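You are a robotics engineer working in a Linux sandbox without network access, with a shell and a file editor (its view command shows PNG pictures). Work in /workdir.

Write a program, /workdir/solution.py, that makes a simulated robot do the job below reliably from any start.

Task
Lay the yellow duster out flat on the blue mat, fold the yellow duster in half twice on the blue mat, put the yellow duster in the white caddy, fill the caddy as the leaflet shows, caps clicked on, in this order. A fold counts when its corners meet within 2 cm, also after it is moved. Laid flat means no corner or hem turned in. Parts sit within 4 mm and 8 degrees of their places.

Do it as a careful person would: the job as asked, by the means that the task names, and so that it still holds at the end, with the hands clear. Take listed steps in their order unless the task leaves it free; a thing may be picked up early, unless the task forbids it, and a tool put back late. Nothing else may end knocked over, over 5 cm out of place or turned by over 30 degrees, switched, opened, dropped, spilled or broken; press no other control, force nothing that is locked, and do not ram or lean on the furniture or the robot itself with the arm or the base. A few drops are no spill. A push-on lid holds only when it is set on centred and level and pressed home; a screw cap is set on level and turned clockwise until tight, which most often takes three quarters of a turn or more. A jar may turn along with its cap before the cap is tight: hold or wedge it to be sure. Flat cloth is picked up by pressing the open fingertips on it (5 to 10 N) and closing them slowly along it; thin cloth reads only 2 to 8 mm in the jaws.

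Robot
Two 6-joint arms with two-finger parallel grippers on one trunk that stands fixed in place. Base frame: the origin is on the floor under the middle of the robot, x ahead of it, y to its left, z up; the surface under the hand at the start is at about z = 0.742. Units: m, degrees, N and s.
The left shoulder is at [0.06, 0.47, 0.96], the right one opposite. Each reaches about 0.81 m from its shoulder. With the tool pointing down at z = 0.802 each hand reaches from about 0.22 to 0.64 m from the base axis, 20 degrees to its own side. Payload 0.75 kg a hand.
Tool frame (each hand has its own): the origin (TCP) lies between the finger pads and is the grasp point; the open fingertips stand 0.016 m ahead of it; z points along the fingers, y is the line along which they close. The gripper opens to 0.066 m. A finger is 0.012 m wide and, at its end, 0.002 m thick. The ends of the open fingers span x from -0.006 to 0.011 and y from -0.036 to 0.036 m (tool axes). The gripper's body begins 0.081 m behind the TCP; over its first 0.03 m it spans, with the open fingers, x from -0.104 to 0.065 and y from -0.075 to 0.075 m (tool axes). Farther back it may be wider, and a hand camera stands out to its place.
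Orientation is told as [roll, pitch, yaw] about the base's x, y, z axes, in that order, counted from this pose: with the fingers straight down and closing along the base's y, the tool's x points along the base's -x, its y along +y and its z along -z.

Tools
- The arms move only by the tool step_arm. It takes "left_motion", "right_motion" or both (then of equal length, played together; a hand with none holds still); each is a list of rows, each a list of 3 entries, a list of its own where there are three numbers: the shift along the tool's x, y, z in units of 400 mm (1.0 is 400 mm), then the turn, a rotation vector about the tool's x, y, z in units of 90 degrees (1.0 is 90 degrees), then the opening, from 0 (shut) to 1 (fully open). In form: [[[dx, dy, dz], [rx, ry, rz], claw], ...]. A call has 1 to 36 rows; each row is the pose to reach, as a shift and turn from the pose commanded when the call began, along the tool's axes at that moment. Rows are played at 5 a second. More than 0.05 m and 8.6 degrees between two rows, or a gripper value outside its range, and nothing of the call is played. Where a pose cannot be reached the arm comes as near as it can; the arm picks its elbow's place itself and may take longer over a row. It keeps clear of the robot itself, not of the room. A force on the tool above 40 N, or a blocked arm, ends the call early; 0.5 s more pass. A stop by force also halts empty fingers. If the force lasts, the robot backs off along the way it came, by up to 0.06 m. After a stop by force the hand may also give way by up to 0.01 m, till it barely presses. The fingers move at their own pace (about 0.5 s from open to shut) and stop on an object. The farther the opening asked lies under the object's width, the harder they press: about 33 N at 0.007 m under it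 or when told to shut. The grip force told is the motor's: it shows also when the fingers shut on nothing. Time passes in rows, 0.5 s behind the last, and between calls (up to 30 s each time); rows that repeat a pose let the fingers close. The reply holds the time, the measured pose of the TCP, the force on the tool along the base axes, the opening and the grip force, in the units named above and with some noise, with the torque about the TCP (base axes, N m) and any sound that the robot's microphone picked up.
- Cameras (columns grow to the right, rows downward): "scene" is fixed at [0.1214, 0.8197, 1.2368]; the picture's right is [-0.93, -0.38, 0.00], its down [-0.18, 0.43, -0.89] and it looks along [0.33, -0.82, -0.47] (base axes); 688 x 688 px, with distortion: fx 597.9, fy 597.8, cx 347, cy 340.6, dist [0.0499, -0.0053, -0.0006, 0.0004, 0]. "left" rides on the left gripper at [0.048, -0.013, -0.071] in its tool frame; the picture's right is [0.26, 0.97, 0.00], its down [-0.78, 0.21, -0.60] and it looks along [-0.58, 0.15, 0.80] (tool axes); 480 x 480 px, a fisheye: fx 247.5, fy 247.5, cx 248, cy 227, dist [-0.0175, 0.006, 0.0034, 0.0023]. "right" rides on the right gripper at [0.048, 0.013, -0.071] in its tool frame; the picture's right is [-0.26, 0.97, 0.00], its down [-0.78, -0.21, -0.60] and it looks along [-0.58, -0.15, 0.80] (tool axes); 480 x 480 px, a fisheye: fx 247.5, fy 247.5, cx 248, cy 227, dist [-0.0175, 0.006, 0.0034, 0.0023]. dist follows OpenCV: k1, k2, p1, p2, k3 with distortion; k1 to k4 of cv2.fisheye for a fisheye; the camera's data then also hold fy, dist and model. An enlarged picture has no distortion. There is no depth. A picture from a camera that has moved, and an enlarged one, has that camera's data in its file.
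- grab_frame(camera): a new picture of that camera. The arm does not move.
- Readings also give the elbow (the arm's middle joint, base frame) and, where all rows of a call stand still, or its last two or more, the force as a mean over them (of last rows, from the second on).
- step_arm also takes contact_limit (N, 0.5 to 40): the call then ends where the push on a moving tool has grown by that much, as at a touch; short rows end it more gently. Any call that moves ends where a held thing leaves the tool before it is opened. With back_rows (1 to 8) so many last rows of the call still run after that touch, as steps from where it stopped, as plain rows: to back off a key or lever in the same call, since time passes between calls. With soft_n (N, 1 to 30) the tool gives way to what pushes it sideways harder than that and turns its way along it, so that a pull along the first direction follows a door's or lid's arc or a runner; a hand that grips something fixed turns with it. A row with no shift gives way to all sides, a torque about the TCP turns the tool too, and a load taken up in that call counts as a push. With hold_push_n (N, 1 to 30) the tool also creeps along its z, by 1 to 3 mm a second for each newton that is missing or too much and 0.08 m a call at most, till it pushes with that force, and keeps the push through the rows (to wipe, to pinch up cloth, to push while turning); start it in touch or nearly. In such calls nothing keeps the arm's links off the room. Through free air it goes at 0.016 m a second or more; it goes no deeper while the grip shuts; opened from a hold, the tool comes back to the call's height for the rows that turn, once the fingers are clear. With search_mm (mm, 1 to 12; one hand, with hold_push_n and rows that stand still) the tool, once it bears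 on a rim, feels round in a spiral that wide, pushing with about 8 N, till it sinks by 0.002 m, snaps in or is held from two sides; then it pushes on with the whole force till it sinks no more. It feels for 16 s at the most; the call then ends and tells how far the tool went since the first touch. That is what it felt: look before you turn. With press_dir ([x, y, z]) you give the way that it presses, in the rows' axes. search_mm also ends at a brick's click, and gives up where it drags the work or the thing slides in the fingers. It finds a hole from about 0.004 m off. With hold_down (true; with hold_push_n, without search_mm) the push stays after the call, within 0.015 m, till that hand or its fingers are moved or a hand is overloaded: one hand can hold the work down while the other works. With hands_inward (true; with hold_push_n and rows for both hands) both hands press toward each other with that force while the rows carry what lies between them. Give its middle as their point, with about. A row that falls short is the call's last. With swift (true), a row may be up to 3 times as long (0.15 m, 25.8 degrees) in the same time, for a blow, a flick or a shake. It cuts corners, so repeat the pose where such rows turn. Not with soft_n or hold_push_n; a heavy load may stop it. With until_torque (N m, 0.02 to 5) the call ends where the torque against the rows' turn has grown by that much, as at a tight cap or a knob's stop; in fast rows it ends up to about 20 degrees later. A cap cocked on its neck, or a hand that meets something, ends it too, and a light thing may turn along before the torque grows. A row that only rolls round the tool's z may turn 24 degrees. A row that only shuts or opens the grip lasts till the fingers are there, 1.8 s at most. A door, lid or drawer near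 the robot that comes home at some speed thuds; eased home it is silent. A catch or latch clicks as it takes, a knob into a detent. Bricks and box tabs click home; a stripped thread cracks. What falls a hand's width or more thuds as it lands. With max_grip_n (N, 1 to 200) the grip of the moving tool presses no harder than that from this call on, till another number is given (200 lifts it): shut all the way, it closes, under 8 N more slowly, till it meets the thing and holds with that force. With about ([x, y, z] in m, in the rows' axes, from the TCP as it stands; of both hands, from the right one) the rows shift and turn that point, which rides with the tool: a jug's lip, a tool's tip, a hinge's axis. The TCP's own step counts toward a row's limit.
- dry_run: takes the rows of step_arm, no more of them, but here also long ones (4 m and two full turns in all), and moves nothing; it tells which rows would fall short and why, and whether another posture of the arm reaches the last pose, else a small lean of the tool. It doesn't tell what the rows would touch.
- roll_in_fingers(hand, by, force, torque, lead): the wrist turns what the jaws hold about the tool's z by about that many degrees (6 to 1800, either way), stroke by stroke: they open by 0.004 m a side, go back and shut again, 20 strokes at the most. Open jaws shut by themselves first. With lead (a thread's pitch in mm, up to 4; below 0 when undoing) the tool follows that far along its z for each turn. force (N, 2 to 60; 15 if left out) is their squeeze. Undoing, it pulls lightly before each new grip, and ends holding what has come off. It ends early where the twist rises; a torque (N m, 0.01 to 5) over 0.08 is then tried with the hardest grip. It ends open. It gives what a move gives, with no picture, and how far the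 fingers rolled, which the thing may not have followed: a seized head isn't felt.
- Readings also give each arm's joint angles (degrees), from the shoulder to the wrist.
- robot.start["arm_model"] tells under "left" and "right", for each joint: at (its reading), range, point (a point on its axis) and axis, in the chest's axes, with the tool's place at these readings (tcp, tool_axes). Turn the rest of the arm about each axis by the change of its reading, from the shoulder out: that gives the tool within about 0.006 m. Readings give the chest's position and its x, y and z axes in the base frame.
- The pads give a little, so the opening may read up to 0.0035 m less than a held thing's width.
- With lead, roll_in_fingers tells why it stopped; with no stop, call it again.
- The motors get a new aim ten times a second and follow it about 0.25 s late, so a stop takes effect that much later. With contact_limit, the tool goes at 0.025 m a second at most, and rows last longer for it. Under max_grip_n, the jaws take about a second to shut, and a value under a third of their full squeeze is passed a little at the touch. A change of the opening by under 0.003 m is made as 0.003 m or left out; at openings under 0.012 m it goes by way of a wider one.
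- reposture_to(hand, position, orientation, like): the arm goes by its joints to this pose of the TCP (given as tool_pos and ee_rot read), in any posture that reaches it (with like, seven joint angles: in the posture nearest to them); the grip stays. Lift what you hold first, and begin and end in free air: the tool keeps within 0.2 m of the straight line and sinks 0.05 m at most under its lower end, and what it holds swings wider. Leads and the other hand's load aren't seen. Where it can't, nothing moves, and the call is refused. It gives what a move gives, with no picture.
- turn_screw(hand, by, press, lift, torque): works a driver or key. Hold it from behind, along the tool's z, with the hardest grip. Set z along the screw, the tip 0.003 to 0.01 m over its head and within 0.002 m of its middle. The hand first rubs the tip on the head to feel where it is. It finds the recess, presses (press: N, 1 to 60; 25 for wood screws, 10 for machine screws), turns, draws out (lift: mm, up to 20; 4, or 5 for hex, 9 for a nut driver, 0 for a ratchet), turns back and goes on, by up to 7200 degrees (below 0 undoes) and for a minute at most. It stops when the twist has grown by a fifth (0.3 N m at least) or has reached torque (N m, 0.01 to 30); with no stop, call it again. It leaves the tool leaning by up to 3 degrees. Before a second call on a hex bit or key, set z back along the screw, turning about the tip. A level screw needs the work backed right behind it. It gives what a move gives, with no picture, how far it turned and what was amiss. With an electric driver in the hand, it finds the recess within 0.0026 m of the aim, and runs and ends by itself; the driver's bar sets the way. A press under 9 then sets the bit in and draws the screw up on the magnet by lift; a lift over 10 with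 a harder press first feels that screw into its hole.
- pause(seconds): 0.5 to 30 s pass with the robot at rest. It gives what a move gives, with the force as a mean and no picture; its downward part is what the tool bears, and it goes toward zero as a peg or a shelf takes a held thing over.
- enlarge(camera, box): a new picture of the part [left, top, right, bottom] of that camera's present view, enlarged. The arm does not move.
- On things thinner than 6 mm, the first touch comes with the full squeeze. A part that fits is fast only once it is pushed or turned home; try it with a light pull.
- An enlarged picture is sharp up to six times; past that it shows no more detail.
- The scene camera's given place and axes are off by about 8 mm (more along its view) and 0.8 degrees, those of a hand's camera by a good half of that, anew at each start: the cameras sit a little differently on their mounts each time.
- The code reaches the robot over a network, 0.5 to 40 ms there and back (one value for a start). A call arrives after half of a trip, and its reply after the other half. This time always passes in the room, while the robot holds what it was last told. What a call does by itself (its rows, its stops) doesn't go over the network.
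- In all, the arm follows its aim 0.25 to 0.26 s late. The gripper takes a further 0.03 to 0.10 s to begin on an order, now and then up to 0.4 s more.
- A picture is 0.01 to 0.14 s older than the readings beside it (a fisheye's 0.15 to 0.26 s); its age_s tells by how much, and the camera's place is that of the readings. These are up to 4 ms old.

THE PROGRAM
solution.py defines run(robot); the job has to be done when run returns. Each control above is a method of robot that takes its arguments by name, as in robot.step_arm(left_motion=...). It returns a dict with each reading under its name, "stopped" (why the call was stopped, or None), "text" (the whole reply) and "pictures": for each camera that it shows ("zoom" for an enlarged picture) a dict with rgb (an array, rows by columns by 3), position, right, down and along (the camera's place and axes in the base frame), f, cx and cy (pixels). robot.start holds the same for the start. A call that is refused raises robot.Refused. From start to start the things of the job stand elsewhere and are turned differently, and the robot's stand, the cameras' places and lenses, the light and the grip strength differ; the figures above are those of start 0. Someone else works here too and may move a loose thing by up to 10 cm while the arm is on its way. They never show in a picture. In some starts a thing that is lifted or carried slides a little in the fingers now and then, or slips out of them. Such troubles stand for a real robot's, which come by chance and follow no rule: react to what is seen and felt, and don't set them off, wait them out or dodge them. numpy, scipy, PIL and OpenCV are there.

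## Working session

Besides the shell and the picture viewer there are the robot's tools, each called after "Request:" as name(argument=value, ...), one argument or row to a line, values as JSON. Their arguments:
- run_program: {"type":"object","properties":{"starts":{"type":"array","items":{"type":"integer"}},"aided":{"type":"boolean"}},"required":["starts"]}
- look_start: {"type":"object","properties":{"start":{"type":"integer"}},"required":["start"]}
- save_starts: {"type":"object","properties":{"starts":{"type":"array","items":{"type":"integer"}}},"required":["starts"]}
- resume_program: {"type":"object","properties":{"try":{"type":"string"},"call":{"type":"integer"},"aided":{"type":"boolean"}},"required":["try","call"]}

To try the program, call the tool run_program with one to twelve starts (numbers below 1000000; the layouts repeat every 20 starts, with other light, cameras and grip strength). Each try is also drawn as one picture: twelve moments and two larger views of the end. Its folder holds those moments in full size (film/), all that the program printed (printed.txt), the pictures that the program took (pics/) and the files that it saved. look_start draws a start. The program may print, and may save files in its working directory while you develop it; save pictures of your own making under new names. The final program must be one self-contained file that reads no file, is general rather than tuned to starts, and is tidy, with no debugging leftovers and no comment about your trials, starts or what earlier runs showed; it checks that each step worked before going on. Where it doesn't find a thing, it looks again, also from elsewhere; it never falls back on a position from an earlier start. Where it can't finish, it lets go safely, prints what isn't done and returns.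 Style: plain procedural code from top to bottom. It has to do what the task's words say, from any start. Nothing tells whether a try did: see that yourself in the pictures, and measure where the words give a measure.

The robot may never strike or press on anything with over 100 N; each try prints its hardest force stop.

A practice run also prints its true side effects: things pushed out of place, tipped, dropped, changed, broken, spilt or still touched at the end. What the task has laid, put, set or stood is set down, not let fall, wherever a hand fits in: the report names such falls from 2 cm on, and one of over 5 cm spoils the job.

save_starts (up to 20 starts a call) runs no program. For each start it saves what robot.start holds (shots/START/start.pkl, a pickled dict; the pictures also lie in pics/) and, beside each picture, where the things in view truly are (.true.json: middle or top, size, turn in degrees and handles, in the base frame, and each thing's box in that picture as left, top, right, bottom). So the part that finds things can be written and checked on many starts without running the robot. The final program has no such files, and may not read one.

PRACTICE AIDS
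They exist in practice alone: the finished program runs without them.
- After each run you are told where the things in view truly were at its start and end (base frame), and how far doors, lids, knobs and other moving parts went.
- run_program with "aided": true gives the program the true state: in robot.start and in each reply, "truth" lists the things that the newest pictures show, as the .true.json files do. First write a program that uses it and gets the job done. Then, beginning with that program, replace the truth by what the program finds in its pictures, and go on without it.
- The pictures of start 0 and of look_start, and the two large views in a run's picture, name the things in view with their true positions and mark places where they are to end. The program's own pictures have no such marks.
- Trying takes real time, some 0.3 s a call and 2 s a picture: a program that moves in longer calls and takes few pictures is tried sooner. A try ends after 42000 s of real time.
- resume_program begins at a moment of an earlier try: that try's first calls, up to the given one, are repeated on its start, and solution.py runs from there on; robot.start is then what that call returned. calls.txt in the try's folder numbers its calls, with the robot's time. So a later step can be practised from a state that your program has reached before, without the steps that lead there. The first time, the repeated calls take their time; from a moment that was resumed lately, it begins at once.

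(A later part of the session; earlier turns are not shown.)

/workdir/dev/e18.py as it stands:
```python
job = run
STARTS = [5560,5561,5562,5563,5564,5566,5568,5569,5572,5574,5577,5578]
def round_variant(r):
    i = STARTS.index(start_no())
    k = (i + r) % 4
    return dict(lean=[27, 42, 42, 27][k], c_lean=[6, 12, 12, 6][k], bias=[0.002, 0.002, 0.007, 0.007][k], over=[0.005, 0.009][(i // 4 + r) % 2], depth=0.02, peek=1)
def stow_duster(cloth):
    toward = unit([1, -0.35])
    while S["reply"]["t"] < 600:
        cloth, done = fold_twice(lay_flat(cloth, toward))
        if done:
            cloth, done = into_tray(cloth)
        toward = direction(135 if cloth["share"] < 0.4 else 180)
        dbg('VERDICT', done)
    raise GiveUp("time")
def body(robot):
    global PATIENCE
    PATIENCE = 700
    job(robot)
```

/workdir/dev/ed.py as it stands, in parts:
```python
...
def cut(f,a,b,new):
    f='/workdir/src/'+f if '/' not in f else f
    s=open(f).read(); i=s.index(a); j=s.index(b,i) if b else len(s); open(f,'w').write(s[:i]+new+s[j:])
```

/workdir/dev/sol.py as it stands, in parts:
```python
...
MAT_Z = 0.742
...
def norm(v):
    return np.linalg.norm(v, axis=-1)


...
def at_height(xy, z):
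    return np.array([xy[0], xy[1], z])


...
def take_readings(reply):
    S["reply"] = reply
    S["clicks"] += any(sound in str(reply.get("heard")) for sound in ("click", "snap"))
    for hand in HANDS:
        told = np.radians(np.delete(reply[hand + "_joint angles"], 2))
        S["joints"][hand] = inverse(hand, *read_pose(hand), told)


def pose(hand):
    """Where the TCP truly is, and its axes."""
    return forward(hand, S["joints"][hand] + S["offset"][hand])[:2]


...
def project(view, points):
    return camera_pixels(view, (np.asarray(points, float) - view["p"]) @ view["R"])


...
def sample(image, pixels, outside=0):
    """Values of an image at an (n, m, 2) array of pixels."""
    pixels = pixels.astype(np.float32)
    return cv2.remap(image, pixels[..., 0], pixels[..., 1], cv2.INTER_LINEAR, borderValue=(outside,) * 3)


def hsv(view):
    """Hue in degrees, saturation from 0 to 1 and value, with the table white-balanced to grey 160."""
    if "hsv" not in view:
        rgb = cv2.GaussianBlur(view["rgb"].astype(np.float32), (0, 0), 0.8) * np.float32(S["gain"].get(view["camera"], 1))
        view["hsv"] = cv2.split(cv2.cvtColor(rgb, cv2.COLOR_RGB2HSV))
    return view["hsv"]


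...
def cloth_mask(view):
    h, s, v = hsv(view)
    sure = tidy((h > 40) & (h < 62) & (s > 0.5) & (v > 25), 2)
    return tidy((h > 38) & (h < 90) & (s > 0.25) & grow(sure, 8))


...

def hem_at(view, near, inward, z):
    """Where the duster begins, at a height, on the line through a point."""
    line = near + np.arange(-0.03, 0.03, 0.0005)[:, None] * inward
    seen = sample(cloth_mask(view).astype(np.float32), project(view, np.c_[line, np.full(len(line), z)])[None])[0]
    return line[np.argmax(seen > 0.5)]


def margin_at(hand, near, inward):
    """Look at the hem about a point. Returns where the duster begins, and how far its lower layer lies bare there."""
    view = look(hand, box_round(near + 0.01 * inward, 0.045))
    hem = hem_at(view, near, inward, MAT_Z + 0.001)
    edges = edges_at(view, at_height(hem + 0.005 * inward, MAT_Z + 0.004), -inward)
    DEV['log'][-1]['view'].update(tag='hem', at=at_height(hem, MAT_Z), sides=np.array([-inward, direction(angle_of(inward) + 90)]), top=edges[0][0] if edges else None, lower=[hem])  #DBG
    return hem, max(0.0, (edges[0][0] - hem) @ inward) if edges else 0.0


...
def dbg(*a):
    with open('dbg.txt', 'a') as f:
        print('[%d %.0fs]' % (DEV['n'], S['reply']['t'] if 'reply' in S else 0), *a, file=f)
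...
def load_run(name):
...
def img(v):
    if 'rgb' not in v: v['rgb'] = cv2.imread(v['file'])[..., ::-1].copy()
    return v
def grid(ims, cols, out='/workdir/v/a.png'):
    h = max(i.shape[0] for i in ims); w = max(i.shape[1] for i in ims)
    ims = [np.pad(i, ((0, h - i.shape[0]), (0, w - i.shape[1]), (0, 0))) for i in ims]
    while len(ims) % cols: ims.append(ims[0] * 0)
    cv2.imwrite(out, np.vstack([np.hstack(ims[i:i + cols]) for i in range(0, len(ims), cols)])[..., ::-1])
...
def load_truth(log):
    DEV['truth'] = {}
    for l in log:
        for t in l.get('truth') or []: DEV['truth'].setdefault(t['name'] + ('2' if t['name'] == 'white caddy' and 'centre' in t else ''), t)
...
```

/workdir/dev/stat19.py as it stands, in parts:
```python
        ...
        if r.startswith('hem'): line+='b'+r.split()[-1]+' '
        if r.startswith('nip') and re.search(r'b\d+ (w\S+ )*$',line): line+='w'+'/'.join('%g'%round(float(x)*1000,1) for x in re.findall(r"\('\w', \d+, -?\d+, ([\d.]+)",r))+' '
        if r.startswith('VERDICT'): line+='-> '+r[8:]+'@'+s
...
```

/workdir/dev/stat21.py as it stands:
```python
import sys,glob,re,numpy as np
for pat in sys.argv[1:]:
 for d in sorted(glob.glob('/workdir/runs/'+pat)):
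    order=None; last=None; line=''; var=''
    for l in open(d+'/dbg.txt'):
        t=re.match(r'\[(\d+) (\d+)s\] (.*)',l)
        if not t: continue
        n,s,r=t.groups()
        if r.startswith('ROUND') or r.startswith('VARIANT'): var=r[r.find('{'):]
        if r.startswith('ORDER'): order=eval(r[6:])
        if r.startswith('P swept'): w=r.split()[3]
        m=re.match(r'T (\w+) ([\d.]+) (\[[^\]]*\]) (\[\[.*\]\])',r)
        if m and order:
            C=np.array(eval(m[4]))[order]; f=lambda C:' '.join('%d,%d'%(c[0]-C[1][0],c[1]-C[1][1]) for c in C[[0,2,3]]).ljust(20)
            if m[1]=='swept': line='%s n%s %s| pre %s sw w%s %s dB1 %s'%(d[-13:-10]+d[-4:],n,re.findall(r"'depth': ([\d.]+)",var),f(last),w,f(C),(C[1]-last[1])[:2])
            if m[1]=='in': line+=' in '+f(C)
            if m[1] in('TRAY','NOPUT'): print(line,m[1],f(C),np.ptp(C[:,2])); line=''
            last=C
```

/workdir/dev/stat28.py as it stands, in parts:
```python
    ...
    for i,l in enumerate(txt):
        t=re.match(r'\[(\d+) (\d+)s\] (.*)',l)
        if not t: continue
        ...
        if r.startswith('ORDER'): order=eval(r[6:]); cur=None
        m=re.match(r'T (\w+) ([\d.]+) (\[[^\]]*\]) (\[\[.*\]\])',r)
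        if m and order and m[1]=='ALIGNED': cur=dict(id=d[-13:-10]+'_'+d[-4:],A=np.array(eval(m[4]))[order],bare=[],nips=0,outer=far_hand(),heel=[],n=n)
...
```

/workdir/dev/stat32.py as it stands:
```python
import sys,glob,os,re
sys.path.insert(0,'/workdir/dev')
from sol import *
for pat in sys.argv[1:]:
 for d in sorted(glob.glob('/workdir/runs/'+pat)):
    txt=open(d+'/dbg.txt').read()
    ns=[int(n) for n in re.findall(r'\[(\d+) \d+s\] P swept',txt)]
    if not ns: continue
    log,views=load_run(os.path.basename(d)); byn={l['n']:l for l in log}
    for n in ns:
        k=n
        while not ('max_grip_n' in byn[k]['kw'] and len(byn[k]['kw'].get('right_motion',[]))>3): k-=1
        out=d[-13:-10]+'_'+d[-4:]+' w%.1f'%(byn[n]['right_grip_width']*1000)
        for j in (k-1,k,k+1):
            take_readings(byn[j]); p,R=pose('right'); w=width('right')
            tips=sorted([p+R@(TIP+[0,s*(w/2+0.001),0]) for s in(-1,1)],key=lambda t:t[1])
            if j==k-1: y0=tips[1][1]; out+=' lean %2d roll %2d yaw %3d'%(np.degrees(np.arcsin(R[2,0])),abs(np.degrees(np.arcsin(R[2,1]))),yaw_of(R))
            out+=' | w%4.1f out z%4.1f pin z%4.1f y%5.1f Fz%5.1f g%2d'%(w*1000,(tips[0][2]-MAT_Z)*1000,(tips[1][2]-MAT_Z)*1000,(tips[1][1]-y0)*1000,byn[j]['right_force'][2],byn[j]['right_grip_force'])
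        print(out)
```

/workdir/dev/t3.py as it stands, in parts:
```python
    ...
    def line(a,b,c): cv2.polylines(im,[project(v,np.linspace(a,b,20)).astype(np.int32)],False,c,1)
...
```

```bash
cd /workdir; python3 dev/stat32.py '061_*' | cut -c1-200; python3 dev/stat21.py '061_*' | cut -c1-200; cat dev/pk8.py; cat dev/plyshow.py
```

```text
061_5560 w2.3 lean -6 roll 10 yaw  -1 | w28.9 out z-0.5 pin z 5.0 y  0.0 Fz 14.4 g 0 | w 6.6 out z-0.5 pin z 1.9 y  2.4 Fz  4.3 g 5 | w 2.3 out z 0.3 pin z 1.5 y  0.2 Fz  1.6 g16
061_5562 w2.2 lean -7 roll 10 yaw   1 | w27.7 out z-0.5 pin z 4.7 y  0.0 Fz 17.3 g 2 | w 5.6 out z 0.3 pin z 2.3 y  1.5 Fz  4.7 g 7 | w 2.2 out z 1.3 pin z 2.5 y  0.5 Fz  0.4 g16
061_5563 w0.0 lean -7 roll 10 yaw   0 | w28.9 out z-0.5 pin z 5.1 y  0.0 Fz 15.0 g 0 | w10.3 out z-0.5 pin z 2.5 y-12.6 Fz  4.2 g 1 | w 0.0 out z 1.8 pin z 2.3 y-16.3 Fz  0.2 g 0
061_5563 w2.1 lean -6 roll 10 yaw   1 | w28.9 out z-0.7 pin z 4.9 y  0.0 Fz 15.8 g 1 | w 7.6 out z-0.7 pin z 1.8 y -8.0 Fz 24.3 g 6 | w 2.1 out z 0.6 pin z 1.7 y -3.4 Fz 13.1 g17
061_5564 w2.1 lean -6 roll 10 yaw  -1 | w29.1 out z-0.6 pin z 5.0 y  0.0 Fz 17.6 g 0 | w 8.3 out z-0.3 pin z 2.6 y  3.5 Fz 16.0 g16 | w 8.3 out z-0.3 pin z 2.6 y  3.6 Fz 17.1 g17
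061_5566 w0.0 lean -7 roll 10 yaw  -3 | w29.0 out z-0.5 pin z 5.0 y  0.0 Fz 14.9 g 1 | w13.3 out z-0.7 pin z 2.7 y-10.0 Fz  1.0 g 0 | w 0.0 out z 1.0 pin z 1.5 y-17.3 Fz -0.2 g 0
061_5566 w0.0 lean -6 roll 10 yaw  -1 | w29.3 out z-0.7 pin z 4.9 y  0.0 Fz 13.9 g 0 | w 7.5 out z-0.9 pin z 1.6 y -3.2 Fz 21.9 g 5 | w 0.0 out z-0.1 pin z 0.4 y -3.1 Fz 16.1 g20
061_5566 w0.0 lean -6 roll 10 yaw   0 | w29.4 out z-0.6 pin z 5.0 y  0.0 Fz 14.6 g 0 | w13.2 out z-0.6 pin z 2.7 y-13.1 Fz  0.5 g 0 | w 0.0 out z 0.9 pin z 1.3 y-19.8 Fz  0.4 g 2
061_5566 w4.5 lean -7 roll 10 yaw   0 | w29.3 out z-0.6 pin z 4.9 y  0.0 Fz 15.4 g 1 | w 5.6 out z-0.3 pin z 1.8 y  1.7 Fz  5.5 g19 | w 5.7 out z-0.2 pin z 1.9 y  1.4 Fz  3.9 g15
061_5568 w3.0 lean -6 roll 10 yaw   1 | w28.8 out z-1.2 pin z 4.3 y  0.0 Fz 15.0 g 1 | w10.2 out z-0.7 pin z 2.7 y  3.1 Fz 12.4 g11 | w 8.1 out z 0.6 pin z 3.5 y  4.8 Fz 12.7 g19
061_5574 w1.8 lean -6 roll 10 yaw   0 | w29.2 out z-0.7 pin z 5.0 y  0.0 Fz 14.1 g 0 | w 7.6 out z-0.8 pin z 1.8 y -1.5 Fz 18.4 g16 | w 7.6 out z-0.8 pin z 1.8 y -1.3 Fz 18.5 g15
061_5577 w4.4 lean -6 roll 10 yaw   0 | w29.2 out z-0.4 pin z 5.2 y  0.0 Fz 16.1 g 1 | w 7.4 out z-0.5 pin z 2.1 y -0.6 Fz 16.1 g11 | w 6.2 out z-0.4 pin z 1.9 y  0.0 Fz 14.6 g17
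061_5578 w2.1 lean -6 roll 10 yaw   3 | w29.0 out z-1.8 pin z 3.8 y  0.0 Fz 12.1 g 0 | w 6.1 out z-1.6 pin z 0.6 y -0.0 Fz 12.2 g 0 | w 2.3 out z-0.9 pin z 0.2 y -1.5 Fz 10.7 g20
0615560 n242 ['0.02']| pre 2,-3 -6,7 -2,7       sw w0.0023 2,-3 -6,7 -4,2       dB1 [0 0] in 1,-4 -5,8 -8,-2      TRAY 1,-4 -5,8 -8,-2      8
0615562 n256 ['0.02']| pre 8,1 -6,15 1,13       sw w0.0022 8,1 -6,14 1,5        dB1 [0 0] in 6,-2 -4,17 1,2       TRAY 6,-2 -4,17 1,2       7
0615563 n529 ['0.02']| pre 19,11 22,26 2,25     sw w0.0 19,11 22,26 2,23     dB1 [0 0] NOPUT 19,11 22,26 2,23     1
0615563 n545 ['0.02']| pre 19,11 22,26 2,23     sw w0.0021 19,9 23,26 2,11      dB1 [0 2] in 21,2 25,15 3,6       TRAY 21,1 25,14 3,6       10
0615564 n402 ['0.02']| pre 2,-6 1,2 11,5        sw w0.0021 2,-6 1,2 9,-2        dB1 [0 0] in 3,-7 1,3 10,1        TRAY 2,-7 1,3 10,1        8
0615566 n275 ['0.02']| pre 7,0 -3,3 4,5         sw w0.0 7,0 -3,3 2,0         dB1 [0 0] NOPUT 7,0 -3,3 2,0         12
0615566 n291 ['0.02']| pre 7,0 -3,3 2,0         sw w0.0 7,0 -3,3 2,0         dB1 [0 0] NOPUT 7,0 -3,3 2,0         11
0615566 n306 ['0.02']| pre 7,0 -3,3 2,0         sw w0.0 7,0 -3,3 1,0         dB1 [0 0] NOPUT 7,0 -3,3 1,0         11
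0615566 n489 ['0.02']| pre 0,-11 -1,4 1,5       sw w0.0045 0,-10 0,1 2,0        dB1 [ 0 -1] in -2,-8 -1,2 2,3       TRAY -2,-8 -1,2 1,2       10
0615568 n272 ['0.02']| pre 3,-9 1,4 0,2         sw w0.003 3,-9 2,2 1,-1        dB1 [0 0] in 1,-10 1,2 0,0        TRAY 1,-9 1,2 0,0         8
0615574 n382 ['0.02']| pre 4,-6 -5,4 5,5        sw w0.0018 5,-6 -3,2 1,-3       dB1 [-1  0] in 3,-7 -5,3 -2,-5      TRAY 3,-7 -5,3 -3,-5      10
0615577 n251 ['0.02']| pre 5,-3 -10,9 -5,7      sw w0.0044 5,-3 -10,-1 -9,-5    dB1 [0 0] in 4,-2 -10,-2 -10,-6   TRAY 4,-2 -11,-2 -10,-6   7
0615578 n505 ['0.02']| pre 23,1 -9,-2 4,7       sw w0.0021 23,1 -8,-1 3,0       dB1 [0 0] in 22,-4 -8,1 3,-8      TRAY 22,-4 -8,1 2,-8      5
import sys,glob,os,re
sys.path.insert(0,'/workdir/dev')
from sol import *
ims=[]
size=int(sys.argv[1]); cols=int(sys.argv[2])
for name in sys.argv[3:]:
    d=glob.glob('/workdir/runs/'+name)[0]
    for f in sorted(glob.glob(d+'/peek_*.png')): ims.append(cv2.resize(cv2.imread(f)[...,::-1],(size,size),interpolation=cv2.INTER_AREA))
grid(ims,cols)
import sys,glob,os,re
sys.path.insert(0,'/workdir/dev')
from sol import *
# plan views of close-ups: plyshow.py pattern tag camera n cols [skip]; true corners digits 1..4 = bottom..top
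pat,tag,cam,n,cols=sys.argv[1],sys.argv[2],sys.argv[3],int(sys.argv[4]),int(sys.argv[5]); skip=int(sys.argv[6]) if len(sys.argv)>6 else 0
first=os.environ.get('FIRST'); ims=[]
for d in sorted(sum([glob.glob('/workdir/runs/'+p) for p in pat.split(',')],[])):
    log,views=load_run(os.path.basename(d)); load_truth(log)
    orders=[(int(m[1]),eval(m[2])) for m in re.finditer(r'\[(\d+) \d+s\] ORDER (.*)',open(d+'/dbg.txt').read())]; last=-99
    for v in views:
        if v.get('tag')==tag and cam in (v['camera'],'both'):
            skipit=first and v['n']-last<15; last=v['n']
            if skipit: continue
            img(v); C=to_mine([t for t in v['truth'] if t['name']=='yellow duster'][0]['own_corners'])[[o for k,o in orders if k<v['n']][-1]]
            c,sides=v['at'],v['sides']; s=np.sign(sides[1][1]); g=np.linspace(0.07,-0.025,n)
            P=np.stack([*np.meshgrid(c[0]+g,c[1]-s*g[::-int(s)],indexing='ij'),np.full((n,n),c[2])],-1)
            im=np.ascontiguousarray(sample(v['rgb'],project(v,P)))
            px=lambda p:(int((P[0,0,1]-p[1])/0.095*n),int((P[0,0,0]-p[0])/0.095*n))
            if v['top'] is not None: cv2.drawMarker(im,px(v['top']),(255,0,0),0,11)
            for o in v['lower']: cv2.circle(im,px(o),4,(255,255,255),1)
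            for i,p in enumerate(C):
                q=px(on_plane(v,project(v,p),c[2])[0]); cv2.circle(im,q,1,(0,0,0),-1); cv2.putText(im,str(i+1),(q[0]+2,q[1]-2),0,0.4,(0,0,0),1)
            cv2.putText(im,'%s n%d'%(d[-4:],v['n']),(3,12),0,0.42,(255,255,255),1); ims.append(im)
print(len(ims)); grid(ims[skip:skip+cols*(1300//n)],cols)
```

```bash
cd /workdir; cat > dev/heelshow.py <<'E'
import sys,glob,os,re
sys.path.insert(0,'/workdir/dev')
from sol import *
ims=[]
for d in sorted(glob.glob('/workdir/runs/'+sys.argv[1])):
    log,views=load_run(os.path.basename(d)); load_truth(log); byn={l['n']:l for l in log}
    hs={int(m[1]):m[2] for m in re.finditer(r'\[(\d+) \d+s\] heel (\S+)',open(d+'/dbg.txt').read())}
    for v in views:
        if v.get('tag')=='heel':
            img(v); im=v['rgb'].copy(); take_readings(byn[v['n']]); p,R=pose(v['camera'])
            for h,m in zip(v['heels'],v['hems']):
                cv2.drawMarker(im,tuple(project(v,h).round().astype(int).tolist()),(255,0,0),0,15,2); cv2.circle(im,tuple(project(v,at_height(m,h[2])).round().astype(int).tolist()),5,(255,255,255),2)
            im=cv2.resize(im,(250,250),interpolation=cv2.INTER_AREA)[50:200]
            im=np.ascontiguousarray(im); cv2.putText(im,'%s n%d h%s x%.1f z%.1f'%(d[-4:],v['n'],hs[v['n']],np.mean(v['heels'],0)[0]*1000,(np.mean(v['heels'],0)[2]-MAT_Z)*1000),(3,12),0,0.42,(255,255,255),1); ims.append(im)
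print(len(ims)); grid(ims[:48],6)
E
python3 dev/heelshow.py '061_*'
```

```text
Traceback (most recent call last):
  File "/workdir/dev/heelshow.py", line 10, in <module>
    img(v); im=v['rgb'].copy(); take_readings(byn[v['n']]); p,R=pose(v['camera'])
                                ~~~~~~~~~~~~~^^^^^^^^^^^^^
  File "/workdir/dev/sol.py", line 230, in take_readings
    told = np.radians(np.delete(reply[hand + "_joint angles"], 2))
                                ~~~~~^^^^^^^^^^^^^^^^^^^^^^^^
KeyError: 'left_joint angles'
```

View /workdir/v/a.png

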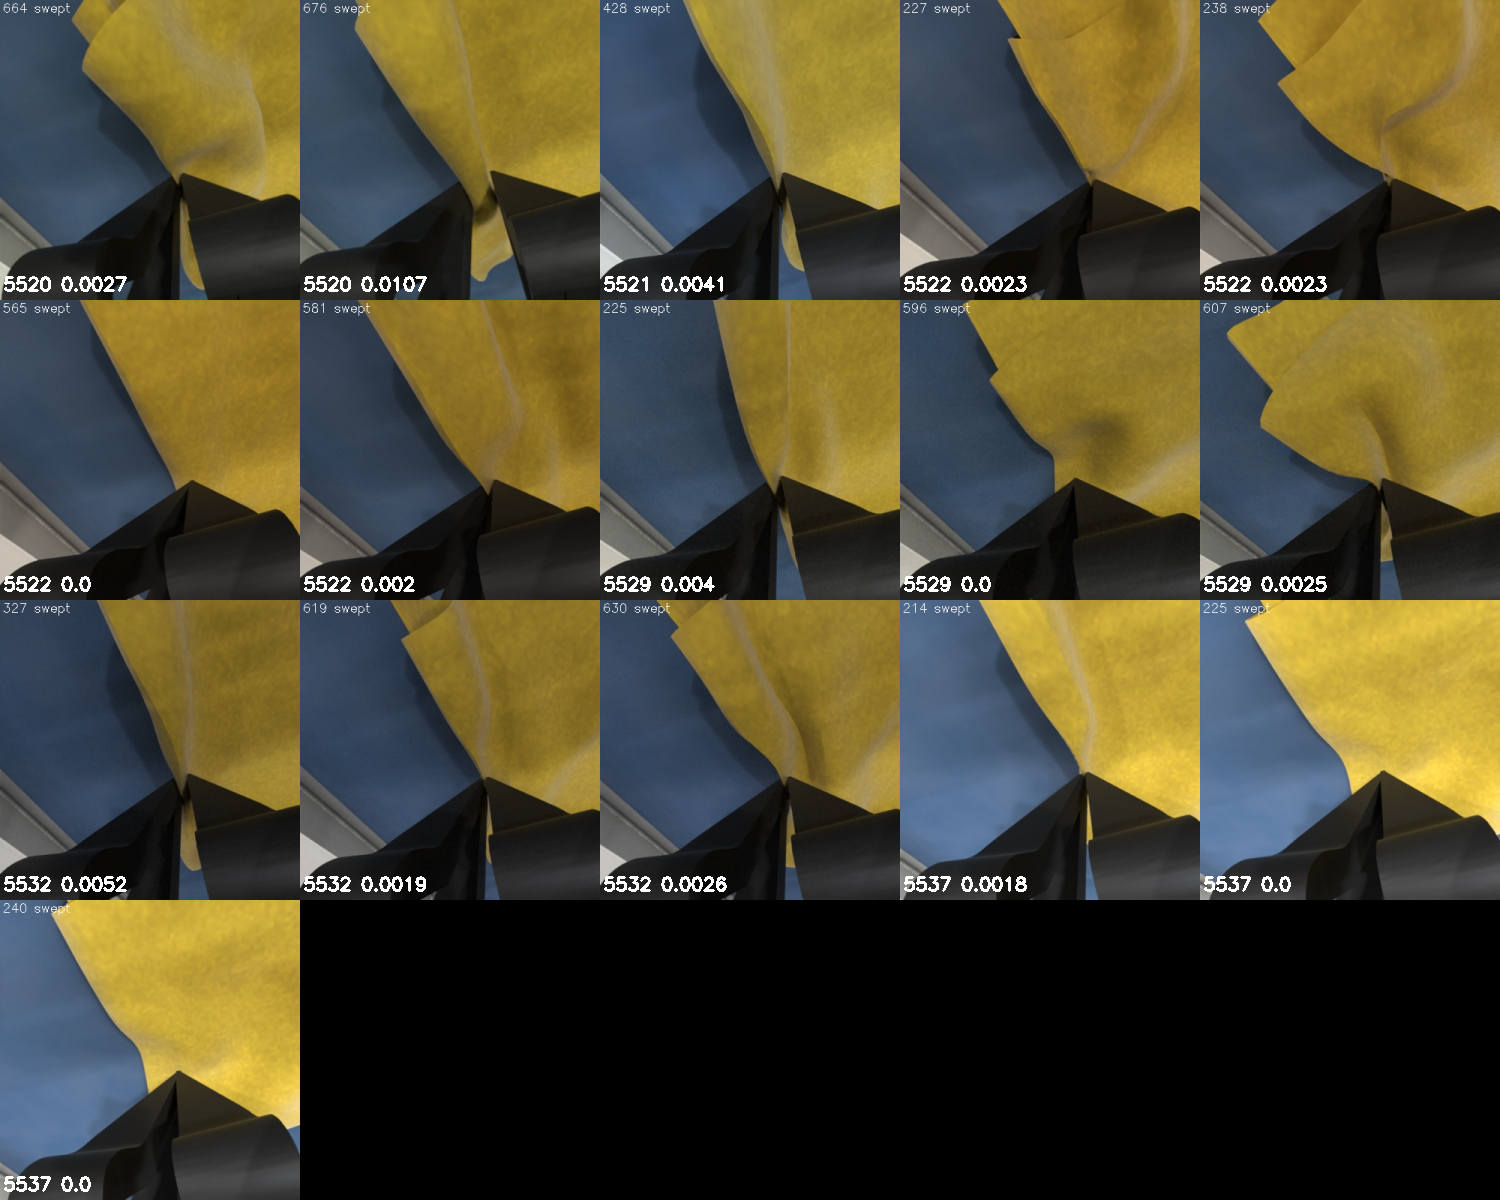

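```bash
cd /workdir; sed -i "s/; take_readings(byn\[v\['n'\]\]); p,R=pose(v\['camera'\])//" dev/heelshow.py; python3 dev/heelshow.py '061_*'
```

```text
35
```

View /workdir/v/a.png

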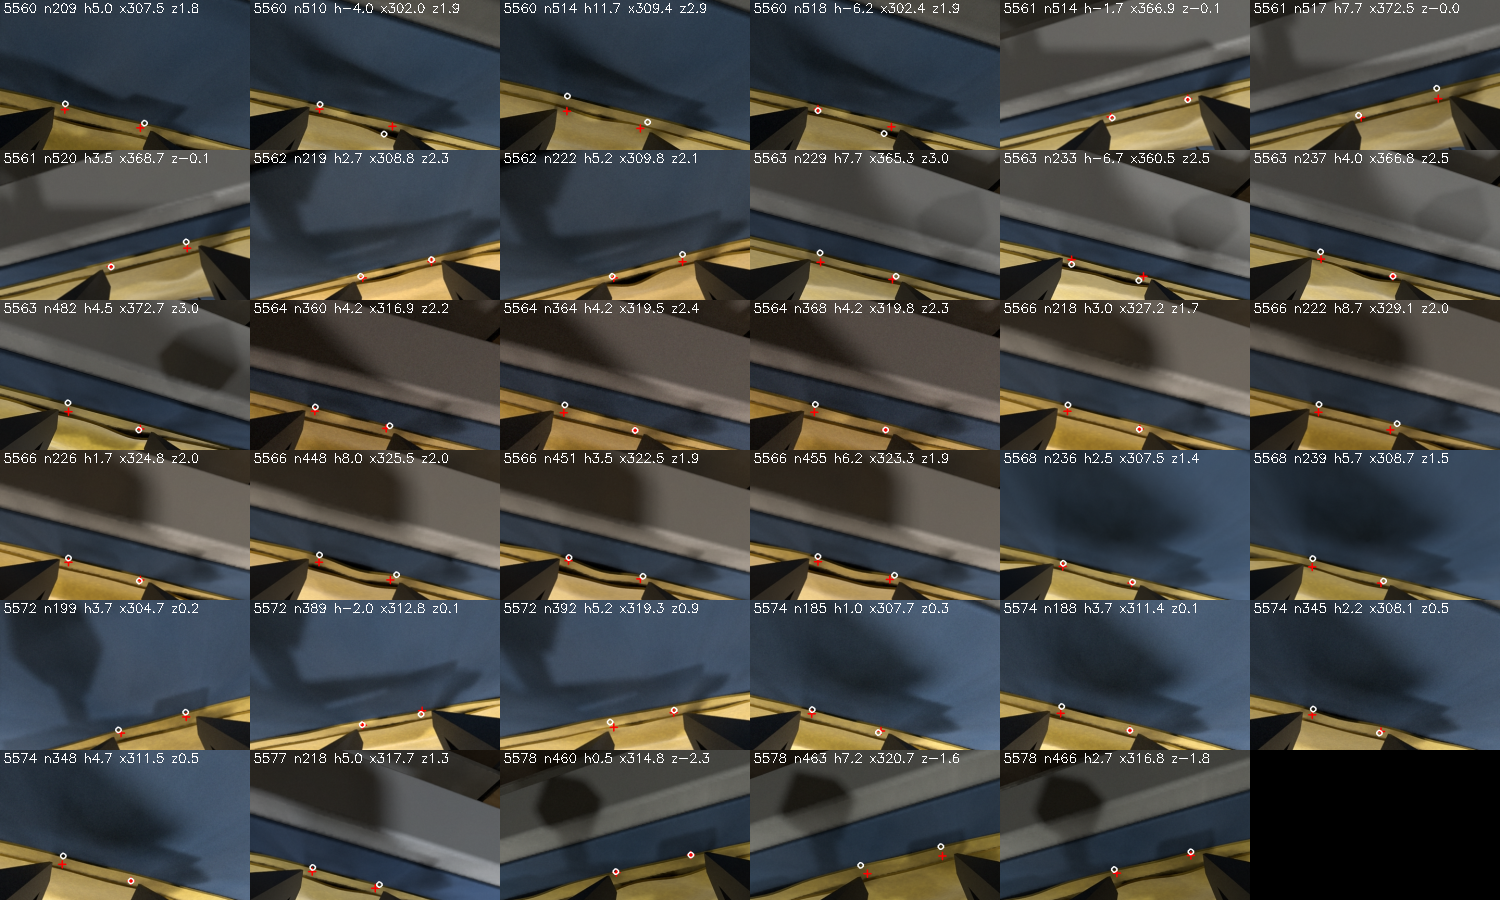

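```bash
cd /workdir; cat > dev/heelshow2.py <<'E'
import sys,glob,os,re
sys.path.insert(0,'/workdir/dev')
from sol import *
ims=[]
for s,n in ((5560,510),(5564,364),(5566,226),(5574,188),(5578,466),(5563,233)):
    log,views=load_run('061_start%d'%s)
    v=img([v for v in views if v['n']==n][0]); im=v['rgb'].copy(); m=cloth_mask(v)
    c=project(v,np.mean(v['heels'],0)).astype(int); print(im.shape,c)
    im2=im.copy(); im2[~m]//=3; im2[m]=255
    h,s_,vv=hsv(v)
    for a in (np.clip(im*1.8,0,255).astype(np.uint8),im2):
        for hh,mm in zip(v['heels'],v['hems']):
            cv2.drawMarker(a,tuple(project(v,hh).round().astype(int).tolist()),(255,0,0),0,9,1)
        ims.append(cv2.resize(a[c[1]-60:c[1]+60,max(0,c[0]-150):c[0]+150],None,fx=2.4,fy=2.4))
grid(ims,2)
E
python3 dev/heelshow2.py; grep -n "def hsv" -A8 src/*.py; grep -n "def tidy" -A8 src/*.py
```

```text
(480, 480, 3) [204 322]
(480, 480, 3) [192 329]
(480, 480, 3) [201 328]
(480, 480, 3) [184 330]
(480, 480, 3) [293 314]
(480, 480, 3) [207 322]
src/d_camera.py:96:def hsv(view):
src/d_camera.py-97-    """Hue in degrees, saturation from 0 to 1 and value, with the table white-balanced to grey 160."""
src/d_camera.py-98-    if "hsv" not in view:
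src/d_camera.py-99-        rgb = cv2.GaussianBlur(view["rgb"].astype(np.float32), (0, 0), 0.8) * np.float32(S["gain"].get(view["camera"], 1))
src/d_camera.py-100-        view["hsv"] = cv2.split(cv2.cvtColor(rgb, cv2.COLOR_RGB2HSV))
src/d_camera.py-101-    return view["hsv"]
src/d_camera.py-102-
src/d_camera.py-103-
src/d_camera.py-104-def finger_mask(view):
src/d_camera.py:118:def tidy(mask, radius=1):
src/d_camera.py-119-    return cv2.morphologyEx(mask.astype(np.uint8), cv2.MORPH_OPEN, disc(radius)) > 0
src/d_camera.py-120-
src/d_camera.py-121-
src/d_camera.py-122-def grow(mask, radius):
src/d_camera.py-123-    return cv2.dilate(mask.astype(np.uint8), disc(radius)) > 0
src/d_camera.py-124-
src/d_camera.py-125-
src/d_camera.py-126-def mat_mask(view):
```

View /workdir/v/a.png

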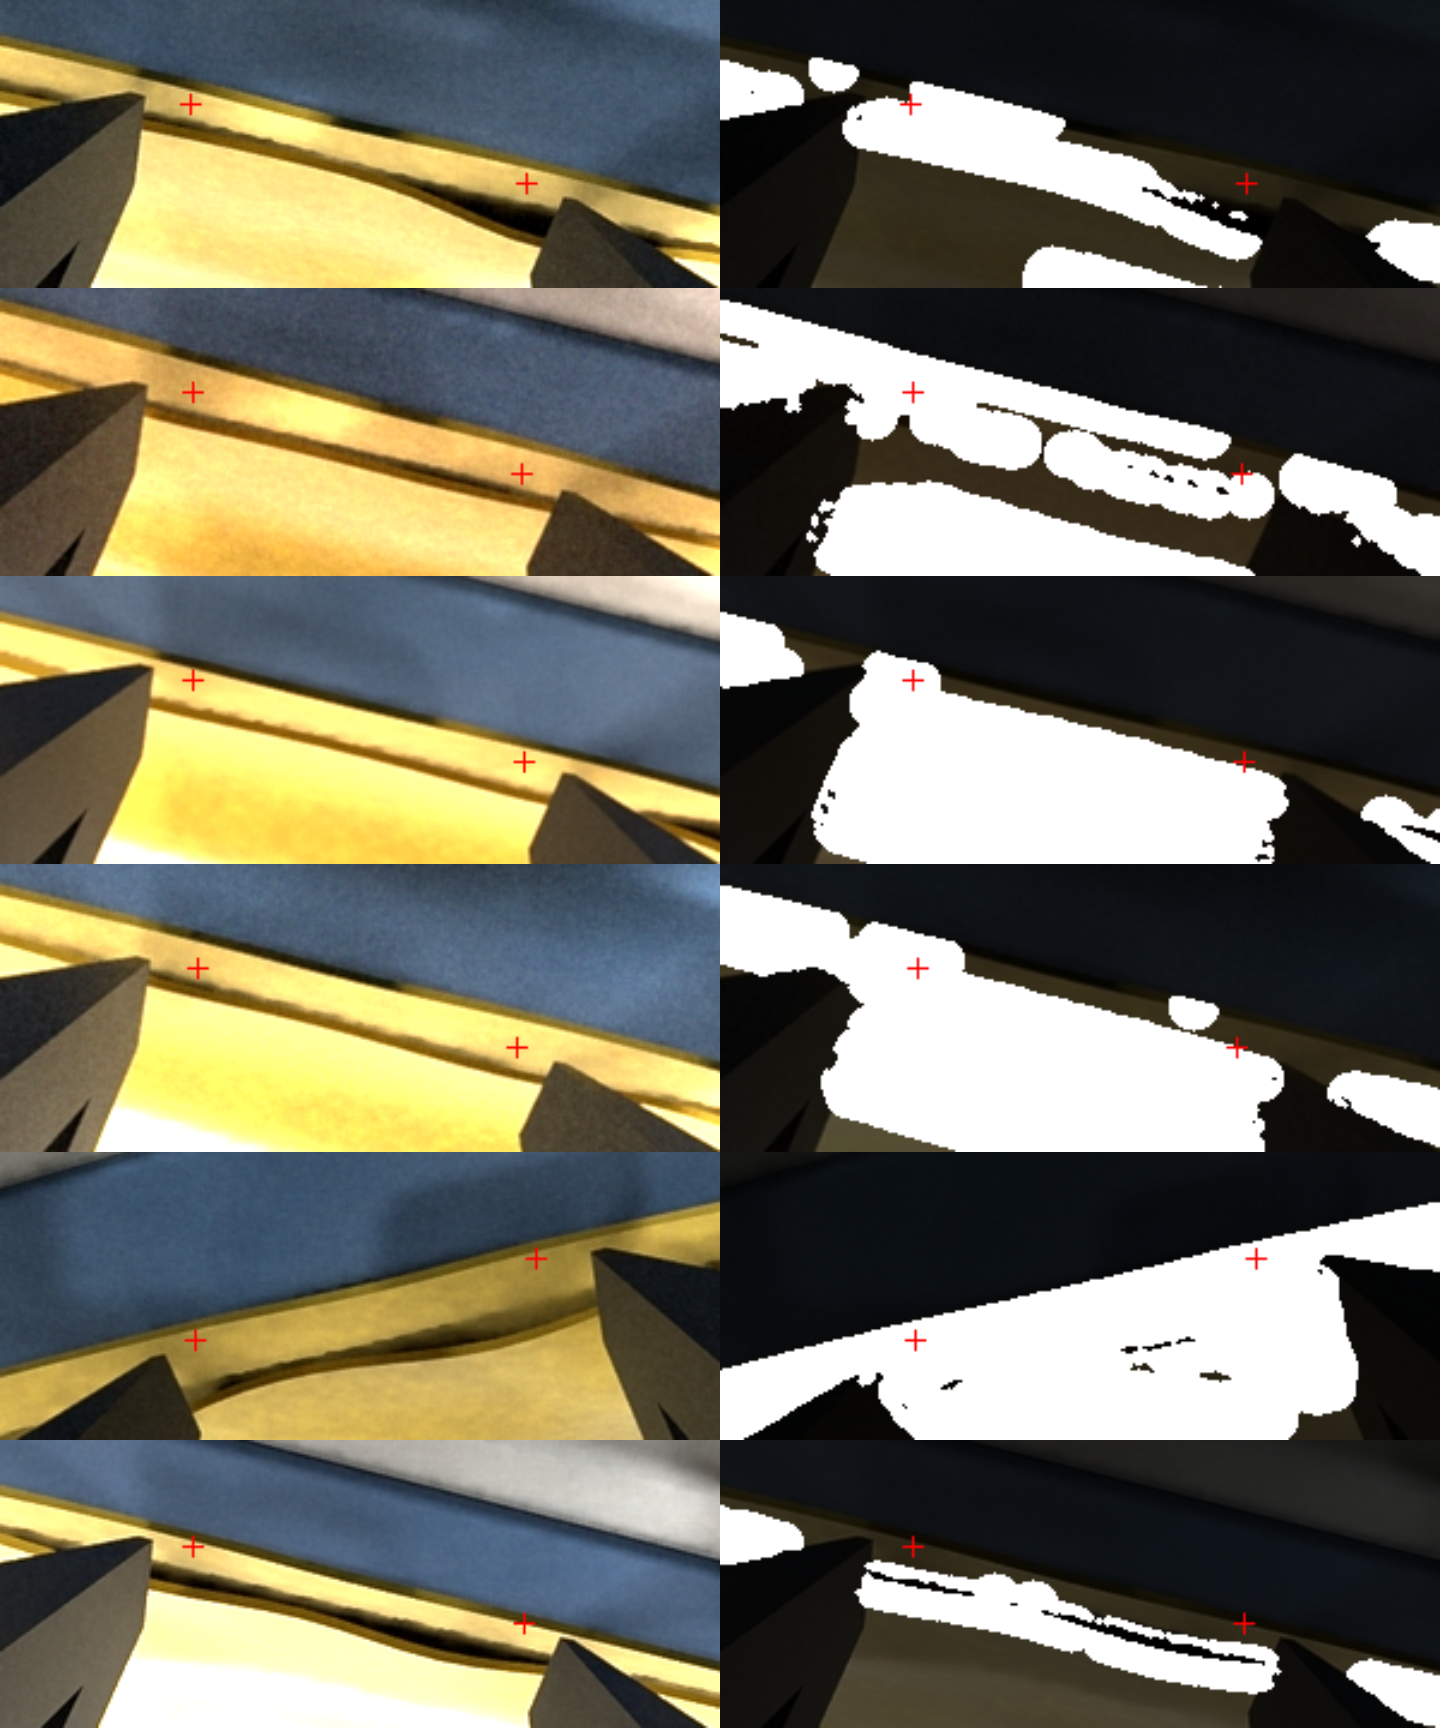

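```bash
cd /workdir; PYTHONPATH=dev python3 - <<'E'
from ed import *
cut('j_fold.py','def hem_at(','def margin_at(','''def hem_at(view, near, inward, z):
    """Where the duster begins, at a height, on the line through a point. Seen at a flat angle it looks pale."""
    line, (h, s, _) = near + np.arange(-0.02, 0.02, 0.00025)[:, None] * inward, hsv(view)
    seen = sample(((h > 25) & (h < 90) & (s > 0.2)).astype(np.float32), project(view, np.c_[line, np.full(len(line), z)])[None])[0]
    return line[np.cumsum(0.4 - seen).argmax()]


''')
E
python3 build.py dev/e18.py; cat > dev/stat33.py <<'E'
import sys,glob,os,re
sys.path.insert(0,'/workdir/dev')
from sol import *
for d in sorted(glob.glob('/workdir/runs/'+sys.argv[1])):
    log,views=load_run(os.path.basename(d)); load_truth(log); byn={l['n']:l for l in log}; vn={v['n']:v for v in views}; s=''; on=False
    for l in open(d+'/dbg.txt'):
        t=re.match(r'\[(\d+) (\d+)s\] (.*)',l)
        if not t: continue
        n,_,r=t.groups(); n=int(n)
        if r.startswith('ORDER'): o=eval(r[6:])
        if r.startswith('ROUND'): v=eval(r[r.index('{'):]); s='%s L%d b%d'%(d[-4:],v.get('lean',42),v.get('bias',0.005)*1000)
        if r.startswith('hem'):
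            v=img(vn[n]); inward=-v['sides'][0]; on=True
            s+=' b%s(%.1f)'%(r.split()[-1],(hem_at(v,v['at'][:2],inward,MAT_Z+0.001)-v['at'][:2])@inward*1000)
        if r.startswith('heel'):
            v=img(vn[n]); s+=' h%s>'%r.split()[1]+'/'.join('%.1f'%((h[:2]-hem_at(v,h[:2],inward,h[2]))@inward*1000) for h in v['heels'])
        if on and r.startswith('nip'): s+=' w'+'/'.join('%g'%round(float(x)*1000,1) for x in re.findall(r"\('\w', \d+, -?\d+, ([\d.]+)",l))
        m=re.match(r'T (\w+) ([\d.]+) (\[[^\]]*\]) (\[\[.*\]\])',r)
        if m and m[1]=='FOLD2' and on:
            C=np.array(eval(m[4]))[o]; f=lambda v:'%d,%d'%tuple(v[:2]); on=False
            print(s+' | F %s %s %s =%d'%(f(C[0]-C[1]),f(C[2]-C[1]),f(C[3]-C[1]),max(np.linalg.norm(a-b) for a in C for b in C)))
E
python3 dev/stat33.py '061_*'
```

```text
5560 L27 b2 b2(-0.5) b8(-0.5) h5.0>5.2/5.2 w3.9 w3.9/9.4 | F 2,-3 -6,8 -1,7 =13
5560 L42 b2 b4(-0.2) b11(-0.5) b6(-0.2) h-4.0>6.2/7.0 h11.7>15.0/15.5 h-6.2>6.2/7.2 w2.7 w3.1/8.2 | F 6,3 -12,8 -1,9 =18
5561 L42 b7 b0(-0.5) b8(-0.5) h-1.7>6.2/7.2 h7.7>11.5/12.5 h3.5>7.5/8.0 w3.2 w8.8/3.2 | F 38,-7 -15,6 -25,-14 =64
5562 L42 b7 b2(-0.5) b6(-0.5) h2.7>7.5/6.7 h5.2>7.0/8.7 w2.5 w9.8/3.1 | F 8,1 -7,13 0,12 =19
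5563 L27 b7 b6(-0.7) h7.7>10.7/10.0 h-6.7>4.0/3.0 h4.0>8.5/8.7 w0 w0/8.9 w2.3 | F 21,0 18,5 32,7 =35
5563 L27 b2 b1(-0.7) b9(-0.2) h4.5>11.7/9.2 w4 w4/9.3 | F 19,11 22,27 14,27 =34
5564 L42 b2 b4(-0.5) b13(-0.5) b5(-0.2) b9(-0.5) h4.2>4.7/4.7 h4.2>9.2/8.7 h4.2>9.0/8.2 w3.1 w3.4/8.6 | F 2,-6 1,2 11,5 =15
5566 L42 b2 b0(-1.0) b5(-0.5) b8(-0.2) h3.0>7.0/8.2 h8.7>8.7/9.7 h1.7>5.2/6.2 w0 w0/8.9 w1.8 | F 7,0 -1,3 10,5 =17
5566 L42 b7 b8(-0.5) h8.0>8.2/8.2 h3.5>4.0/5.0 h6.2>6.2/7.0 w3.7 w3.7/8.7 | F 0,-11 -1,4 1,4 =17
5568 L42 b7 b2(-0.5) b11(-0.5) b6(-0.2) h2.5>7.5/7.2 h5.7>9.0/9.2 w3.9 w3.9/8.7 | F 3,-9 1,4 0,2 =14
5572 L27 b2 b7(-0.7) h3.7>4.0/4.5 w2.3 w9.2/2.3 | F 8,2 -18,3 -10,2 =27
5572 L42 b2 b7(-0.5) h-2.0>7.0/0.2 h5.2>14.7/9.2 w2.1 w0/1.8 w11.5 | F -55,-3 -1,41 -63,28 =69
5574 L42 b2 b2(-0.7) b11(-0.2) b5(-0.7) b7(-0.7) h1.0>5.2/5.7 h3.7>8.5/9.0 w4 w4/9.4 | F 25,-33 56,10 102,-3 =102
5574 L42 b7 b12(-0.5) b8(-0.5) h2.2>7.0/7.7 h4.7>9.5/9.7 w4.3 w4.3/9.7 | F 4,-6 -5,3 5,4 =15
5577 L42 b7 b4(-0.5) b8(-0.2) h5.0>5.2/6.0 w3.4 w3.4/8.6 | F 5,-3 -10,8 -5,7 =18
5578 L27 b7 b11(-0.5) b8(-0.2) h0.5>1.2/0.5 h7.2>8.0/7.5 h2.7>3.5/3.0 w2.3 w9.7/2.3 | F 21,-1 -3,-2 14,5 =24
```

```bash
cd /workdir; cat > dev/pk9.py <<'E'
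import sys,glob,os,re
sys.path.insert(0,'/workdir/dev')
from sol import *
ims=[]
for d in sorted(glob.glob('/workdir/runs/'+sys.argv[1])):
    for m in re.finditer(r'\[(\d+) \d+s\] P %s w (\S+) f (\S+) F (\[.*?\])'%sys.argv[2],open(d+'/dbg.txt').read()):
        f=d+'/peek_%04d.png'%(int(m[1])+1)
        if os.path.exists(f):
            im=np.ascontiguousarray(cv2.resize(cv2.imread(f)[...,::-1],(300,300),interpolation=cv2.INTER_AREA)); im=np.clip(im*float(sys.argv[4]) if len(sys.argv)>4 else im,0,255).astype(np.uint8)
            cv2.putText(im,'%s w%s %s'%(d[-4:],m[2],m[4]),(3,290),0,0.45,(255,255,255),1); ims.append(im)
grid(ims,int(sys.argv[3]))
E
python3 dev/pk9.py '061_*' nipped 4 1.5
```

```text
(no output)
```

View /workdir/v/a.png

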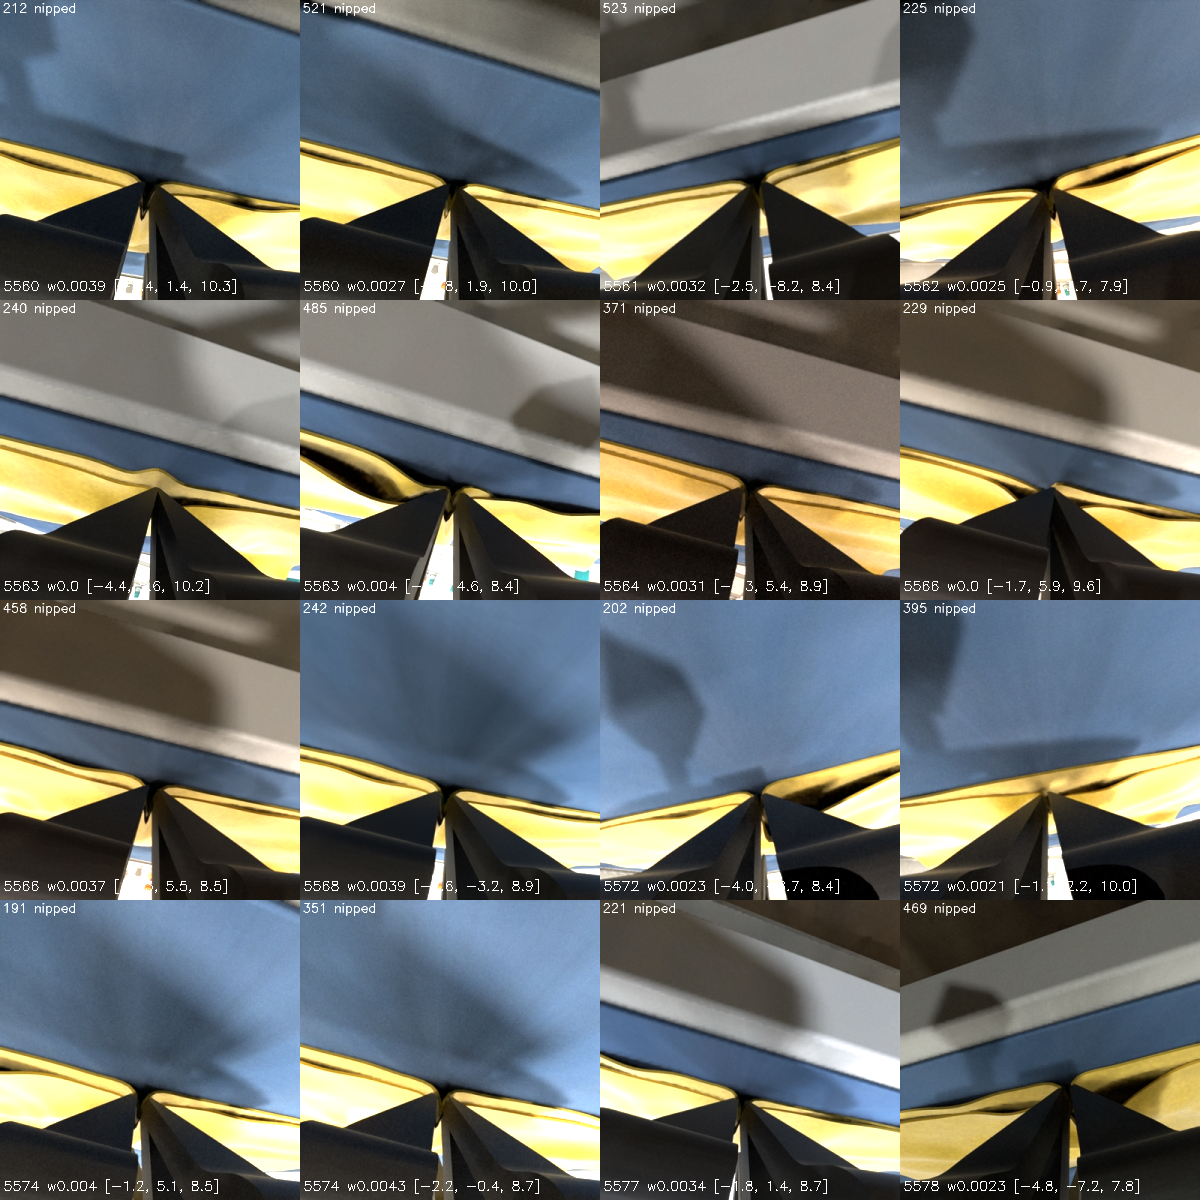

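```bash
cd /workdir; cat > dev/sn1.py <<'E'
import sys,glob,os,re
sys.path.insert(0,'/workdir/dev')
from sol import *
ims=[]
for d in sorted(glob.glob('/workdir/runs/'+sys.argv[1])):
    txt=open(d+'/dbg.txt').read()
    for m in re.finditer(r'ORDER (\[.*?\])\n(.*?)\[(\d+) \d+s\] T FOLD1 \S+ \[.*?\] (\[\[.*?\]\])',txt,re.S):
        C=np.array(eval(m[4]))[eval(m[1])]; off=(C[0]-C[1])[0],(C[3]-C[2])[0]
        w=re.findall(r"\('(\w)', (\d+), (-?\d+), ([\d.]+)",m[2])
        print(d[-4:],m[3],'R %d,%d L %d,%d'%(*(C[0]-C[1])[:2],*(C[3]-C[2])[:2]),w)
        if max(off)>40:
            n=int(m[3]); fs=[f for f in sorted(glob.glob(d+'/snap_*.png')) if int(f[-8:-4])<=n][-2:]
            pk=[f for f in sorted(glob.glob(d+'/peek_*.png')) if int(f[-8:-4])<=n][-2:]
            ims+=[cv2.resize(cv2.imread(f)[...,::-1],(250,250),interpolation=cv2.INTER_AREA) for f in (fs[0],pk[0],fs[1])]
grid(ims,6)
E
python3 dev/sn1.py '061_*'
```

```text
5560 163 R 27,0 L 27,1 [('l', '18', '-91', '0.0023'), ('r', '18', '89', '0.0023')]
5560 460 R 41,5 L 45,2 [('l', '18', '-90', '0.0023'), ('r', '18', '90', '0.0023')]
5561 291 R 52,13 L 33,-4 [('l', '18', '-92', '0.0021'), ('r', '12', '88', '0.0024')]
5561 471 R 44,2 L 35,-5 [('l', '18', '-89', '0.0088'), ('r', '23', '91', '0.0024')]
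5562 181 R 47,-7 L 28,-7 [('l', '18', '-90', '0.0025'), ('r', '18', '90', '0.0'), ('r', '18', '90', '0.0022')]
5563 203 R 29,1 L 31,0 [('l', '18', '-89', '0.0021'), ('r', '18', '91', '0.0025')]
5563 412 R 27,-3 L 31,1 [('l', '18', '-90', '0.0023'), ('r', '18', '90', '0.0025')]
5564 192 R 42,13 L 63,8 [('l', '18', '-96', '0.0021'), ('r', '18', '84', '0.0021')]
5564 301 R 63,-10 L 29,-12 [('l', '12', '-89', '0.0026'), ('r', '18', '91', '0.0026')]
5566 175 R 34,5 L 29,-2 [('l', '18', '-90', '0.0019'), ('r', '18', '90', '0.0025')]
5566 425 R 29,-3 L 30,-2 [('l', '18', '-90', '0.0027'), ('r', '18', '90', '0.0022')]
5568 179 R 52,-3 L 28,-5 [('l', '18', '-88', '0.0021'), ('r', '18', '92', '0.0024')]
5572 174 R 29,0 L 28,0 [('l', '18', '-89', '0.0028'), ('r', '18', '91', '0.0023')]
5572 365 R 28,-12 L 14,-5 [('l', '18', '-89', '0.0025'), ('r', '18', '91', '0.0023')]
5574 136 R 29,-1 L 29,-4 [('l', '18', '-89', '0.0025'), ('r', '18', '91', '0.0025')]
5574 315 R 25,-5 L 29,-2 [('l', '18', '-90', '0.0022'), ('r', '18', '90', '0.0025')]
5577 185 R 32,1 L 28,1 [('l', '18', '-91', '0.0024'), ('r', '18', '89', '0.0024')]
5577 463 R 64,7 L 62,-1 [('l', '18', '-83', '0.0022'), ('r', '18', '97', '0.0024')]
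5578 423 R 29,1 L 28,-2 [('l', '18', '-90', '0.0023'), ('r', '18', '90', '0.0021')]
```

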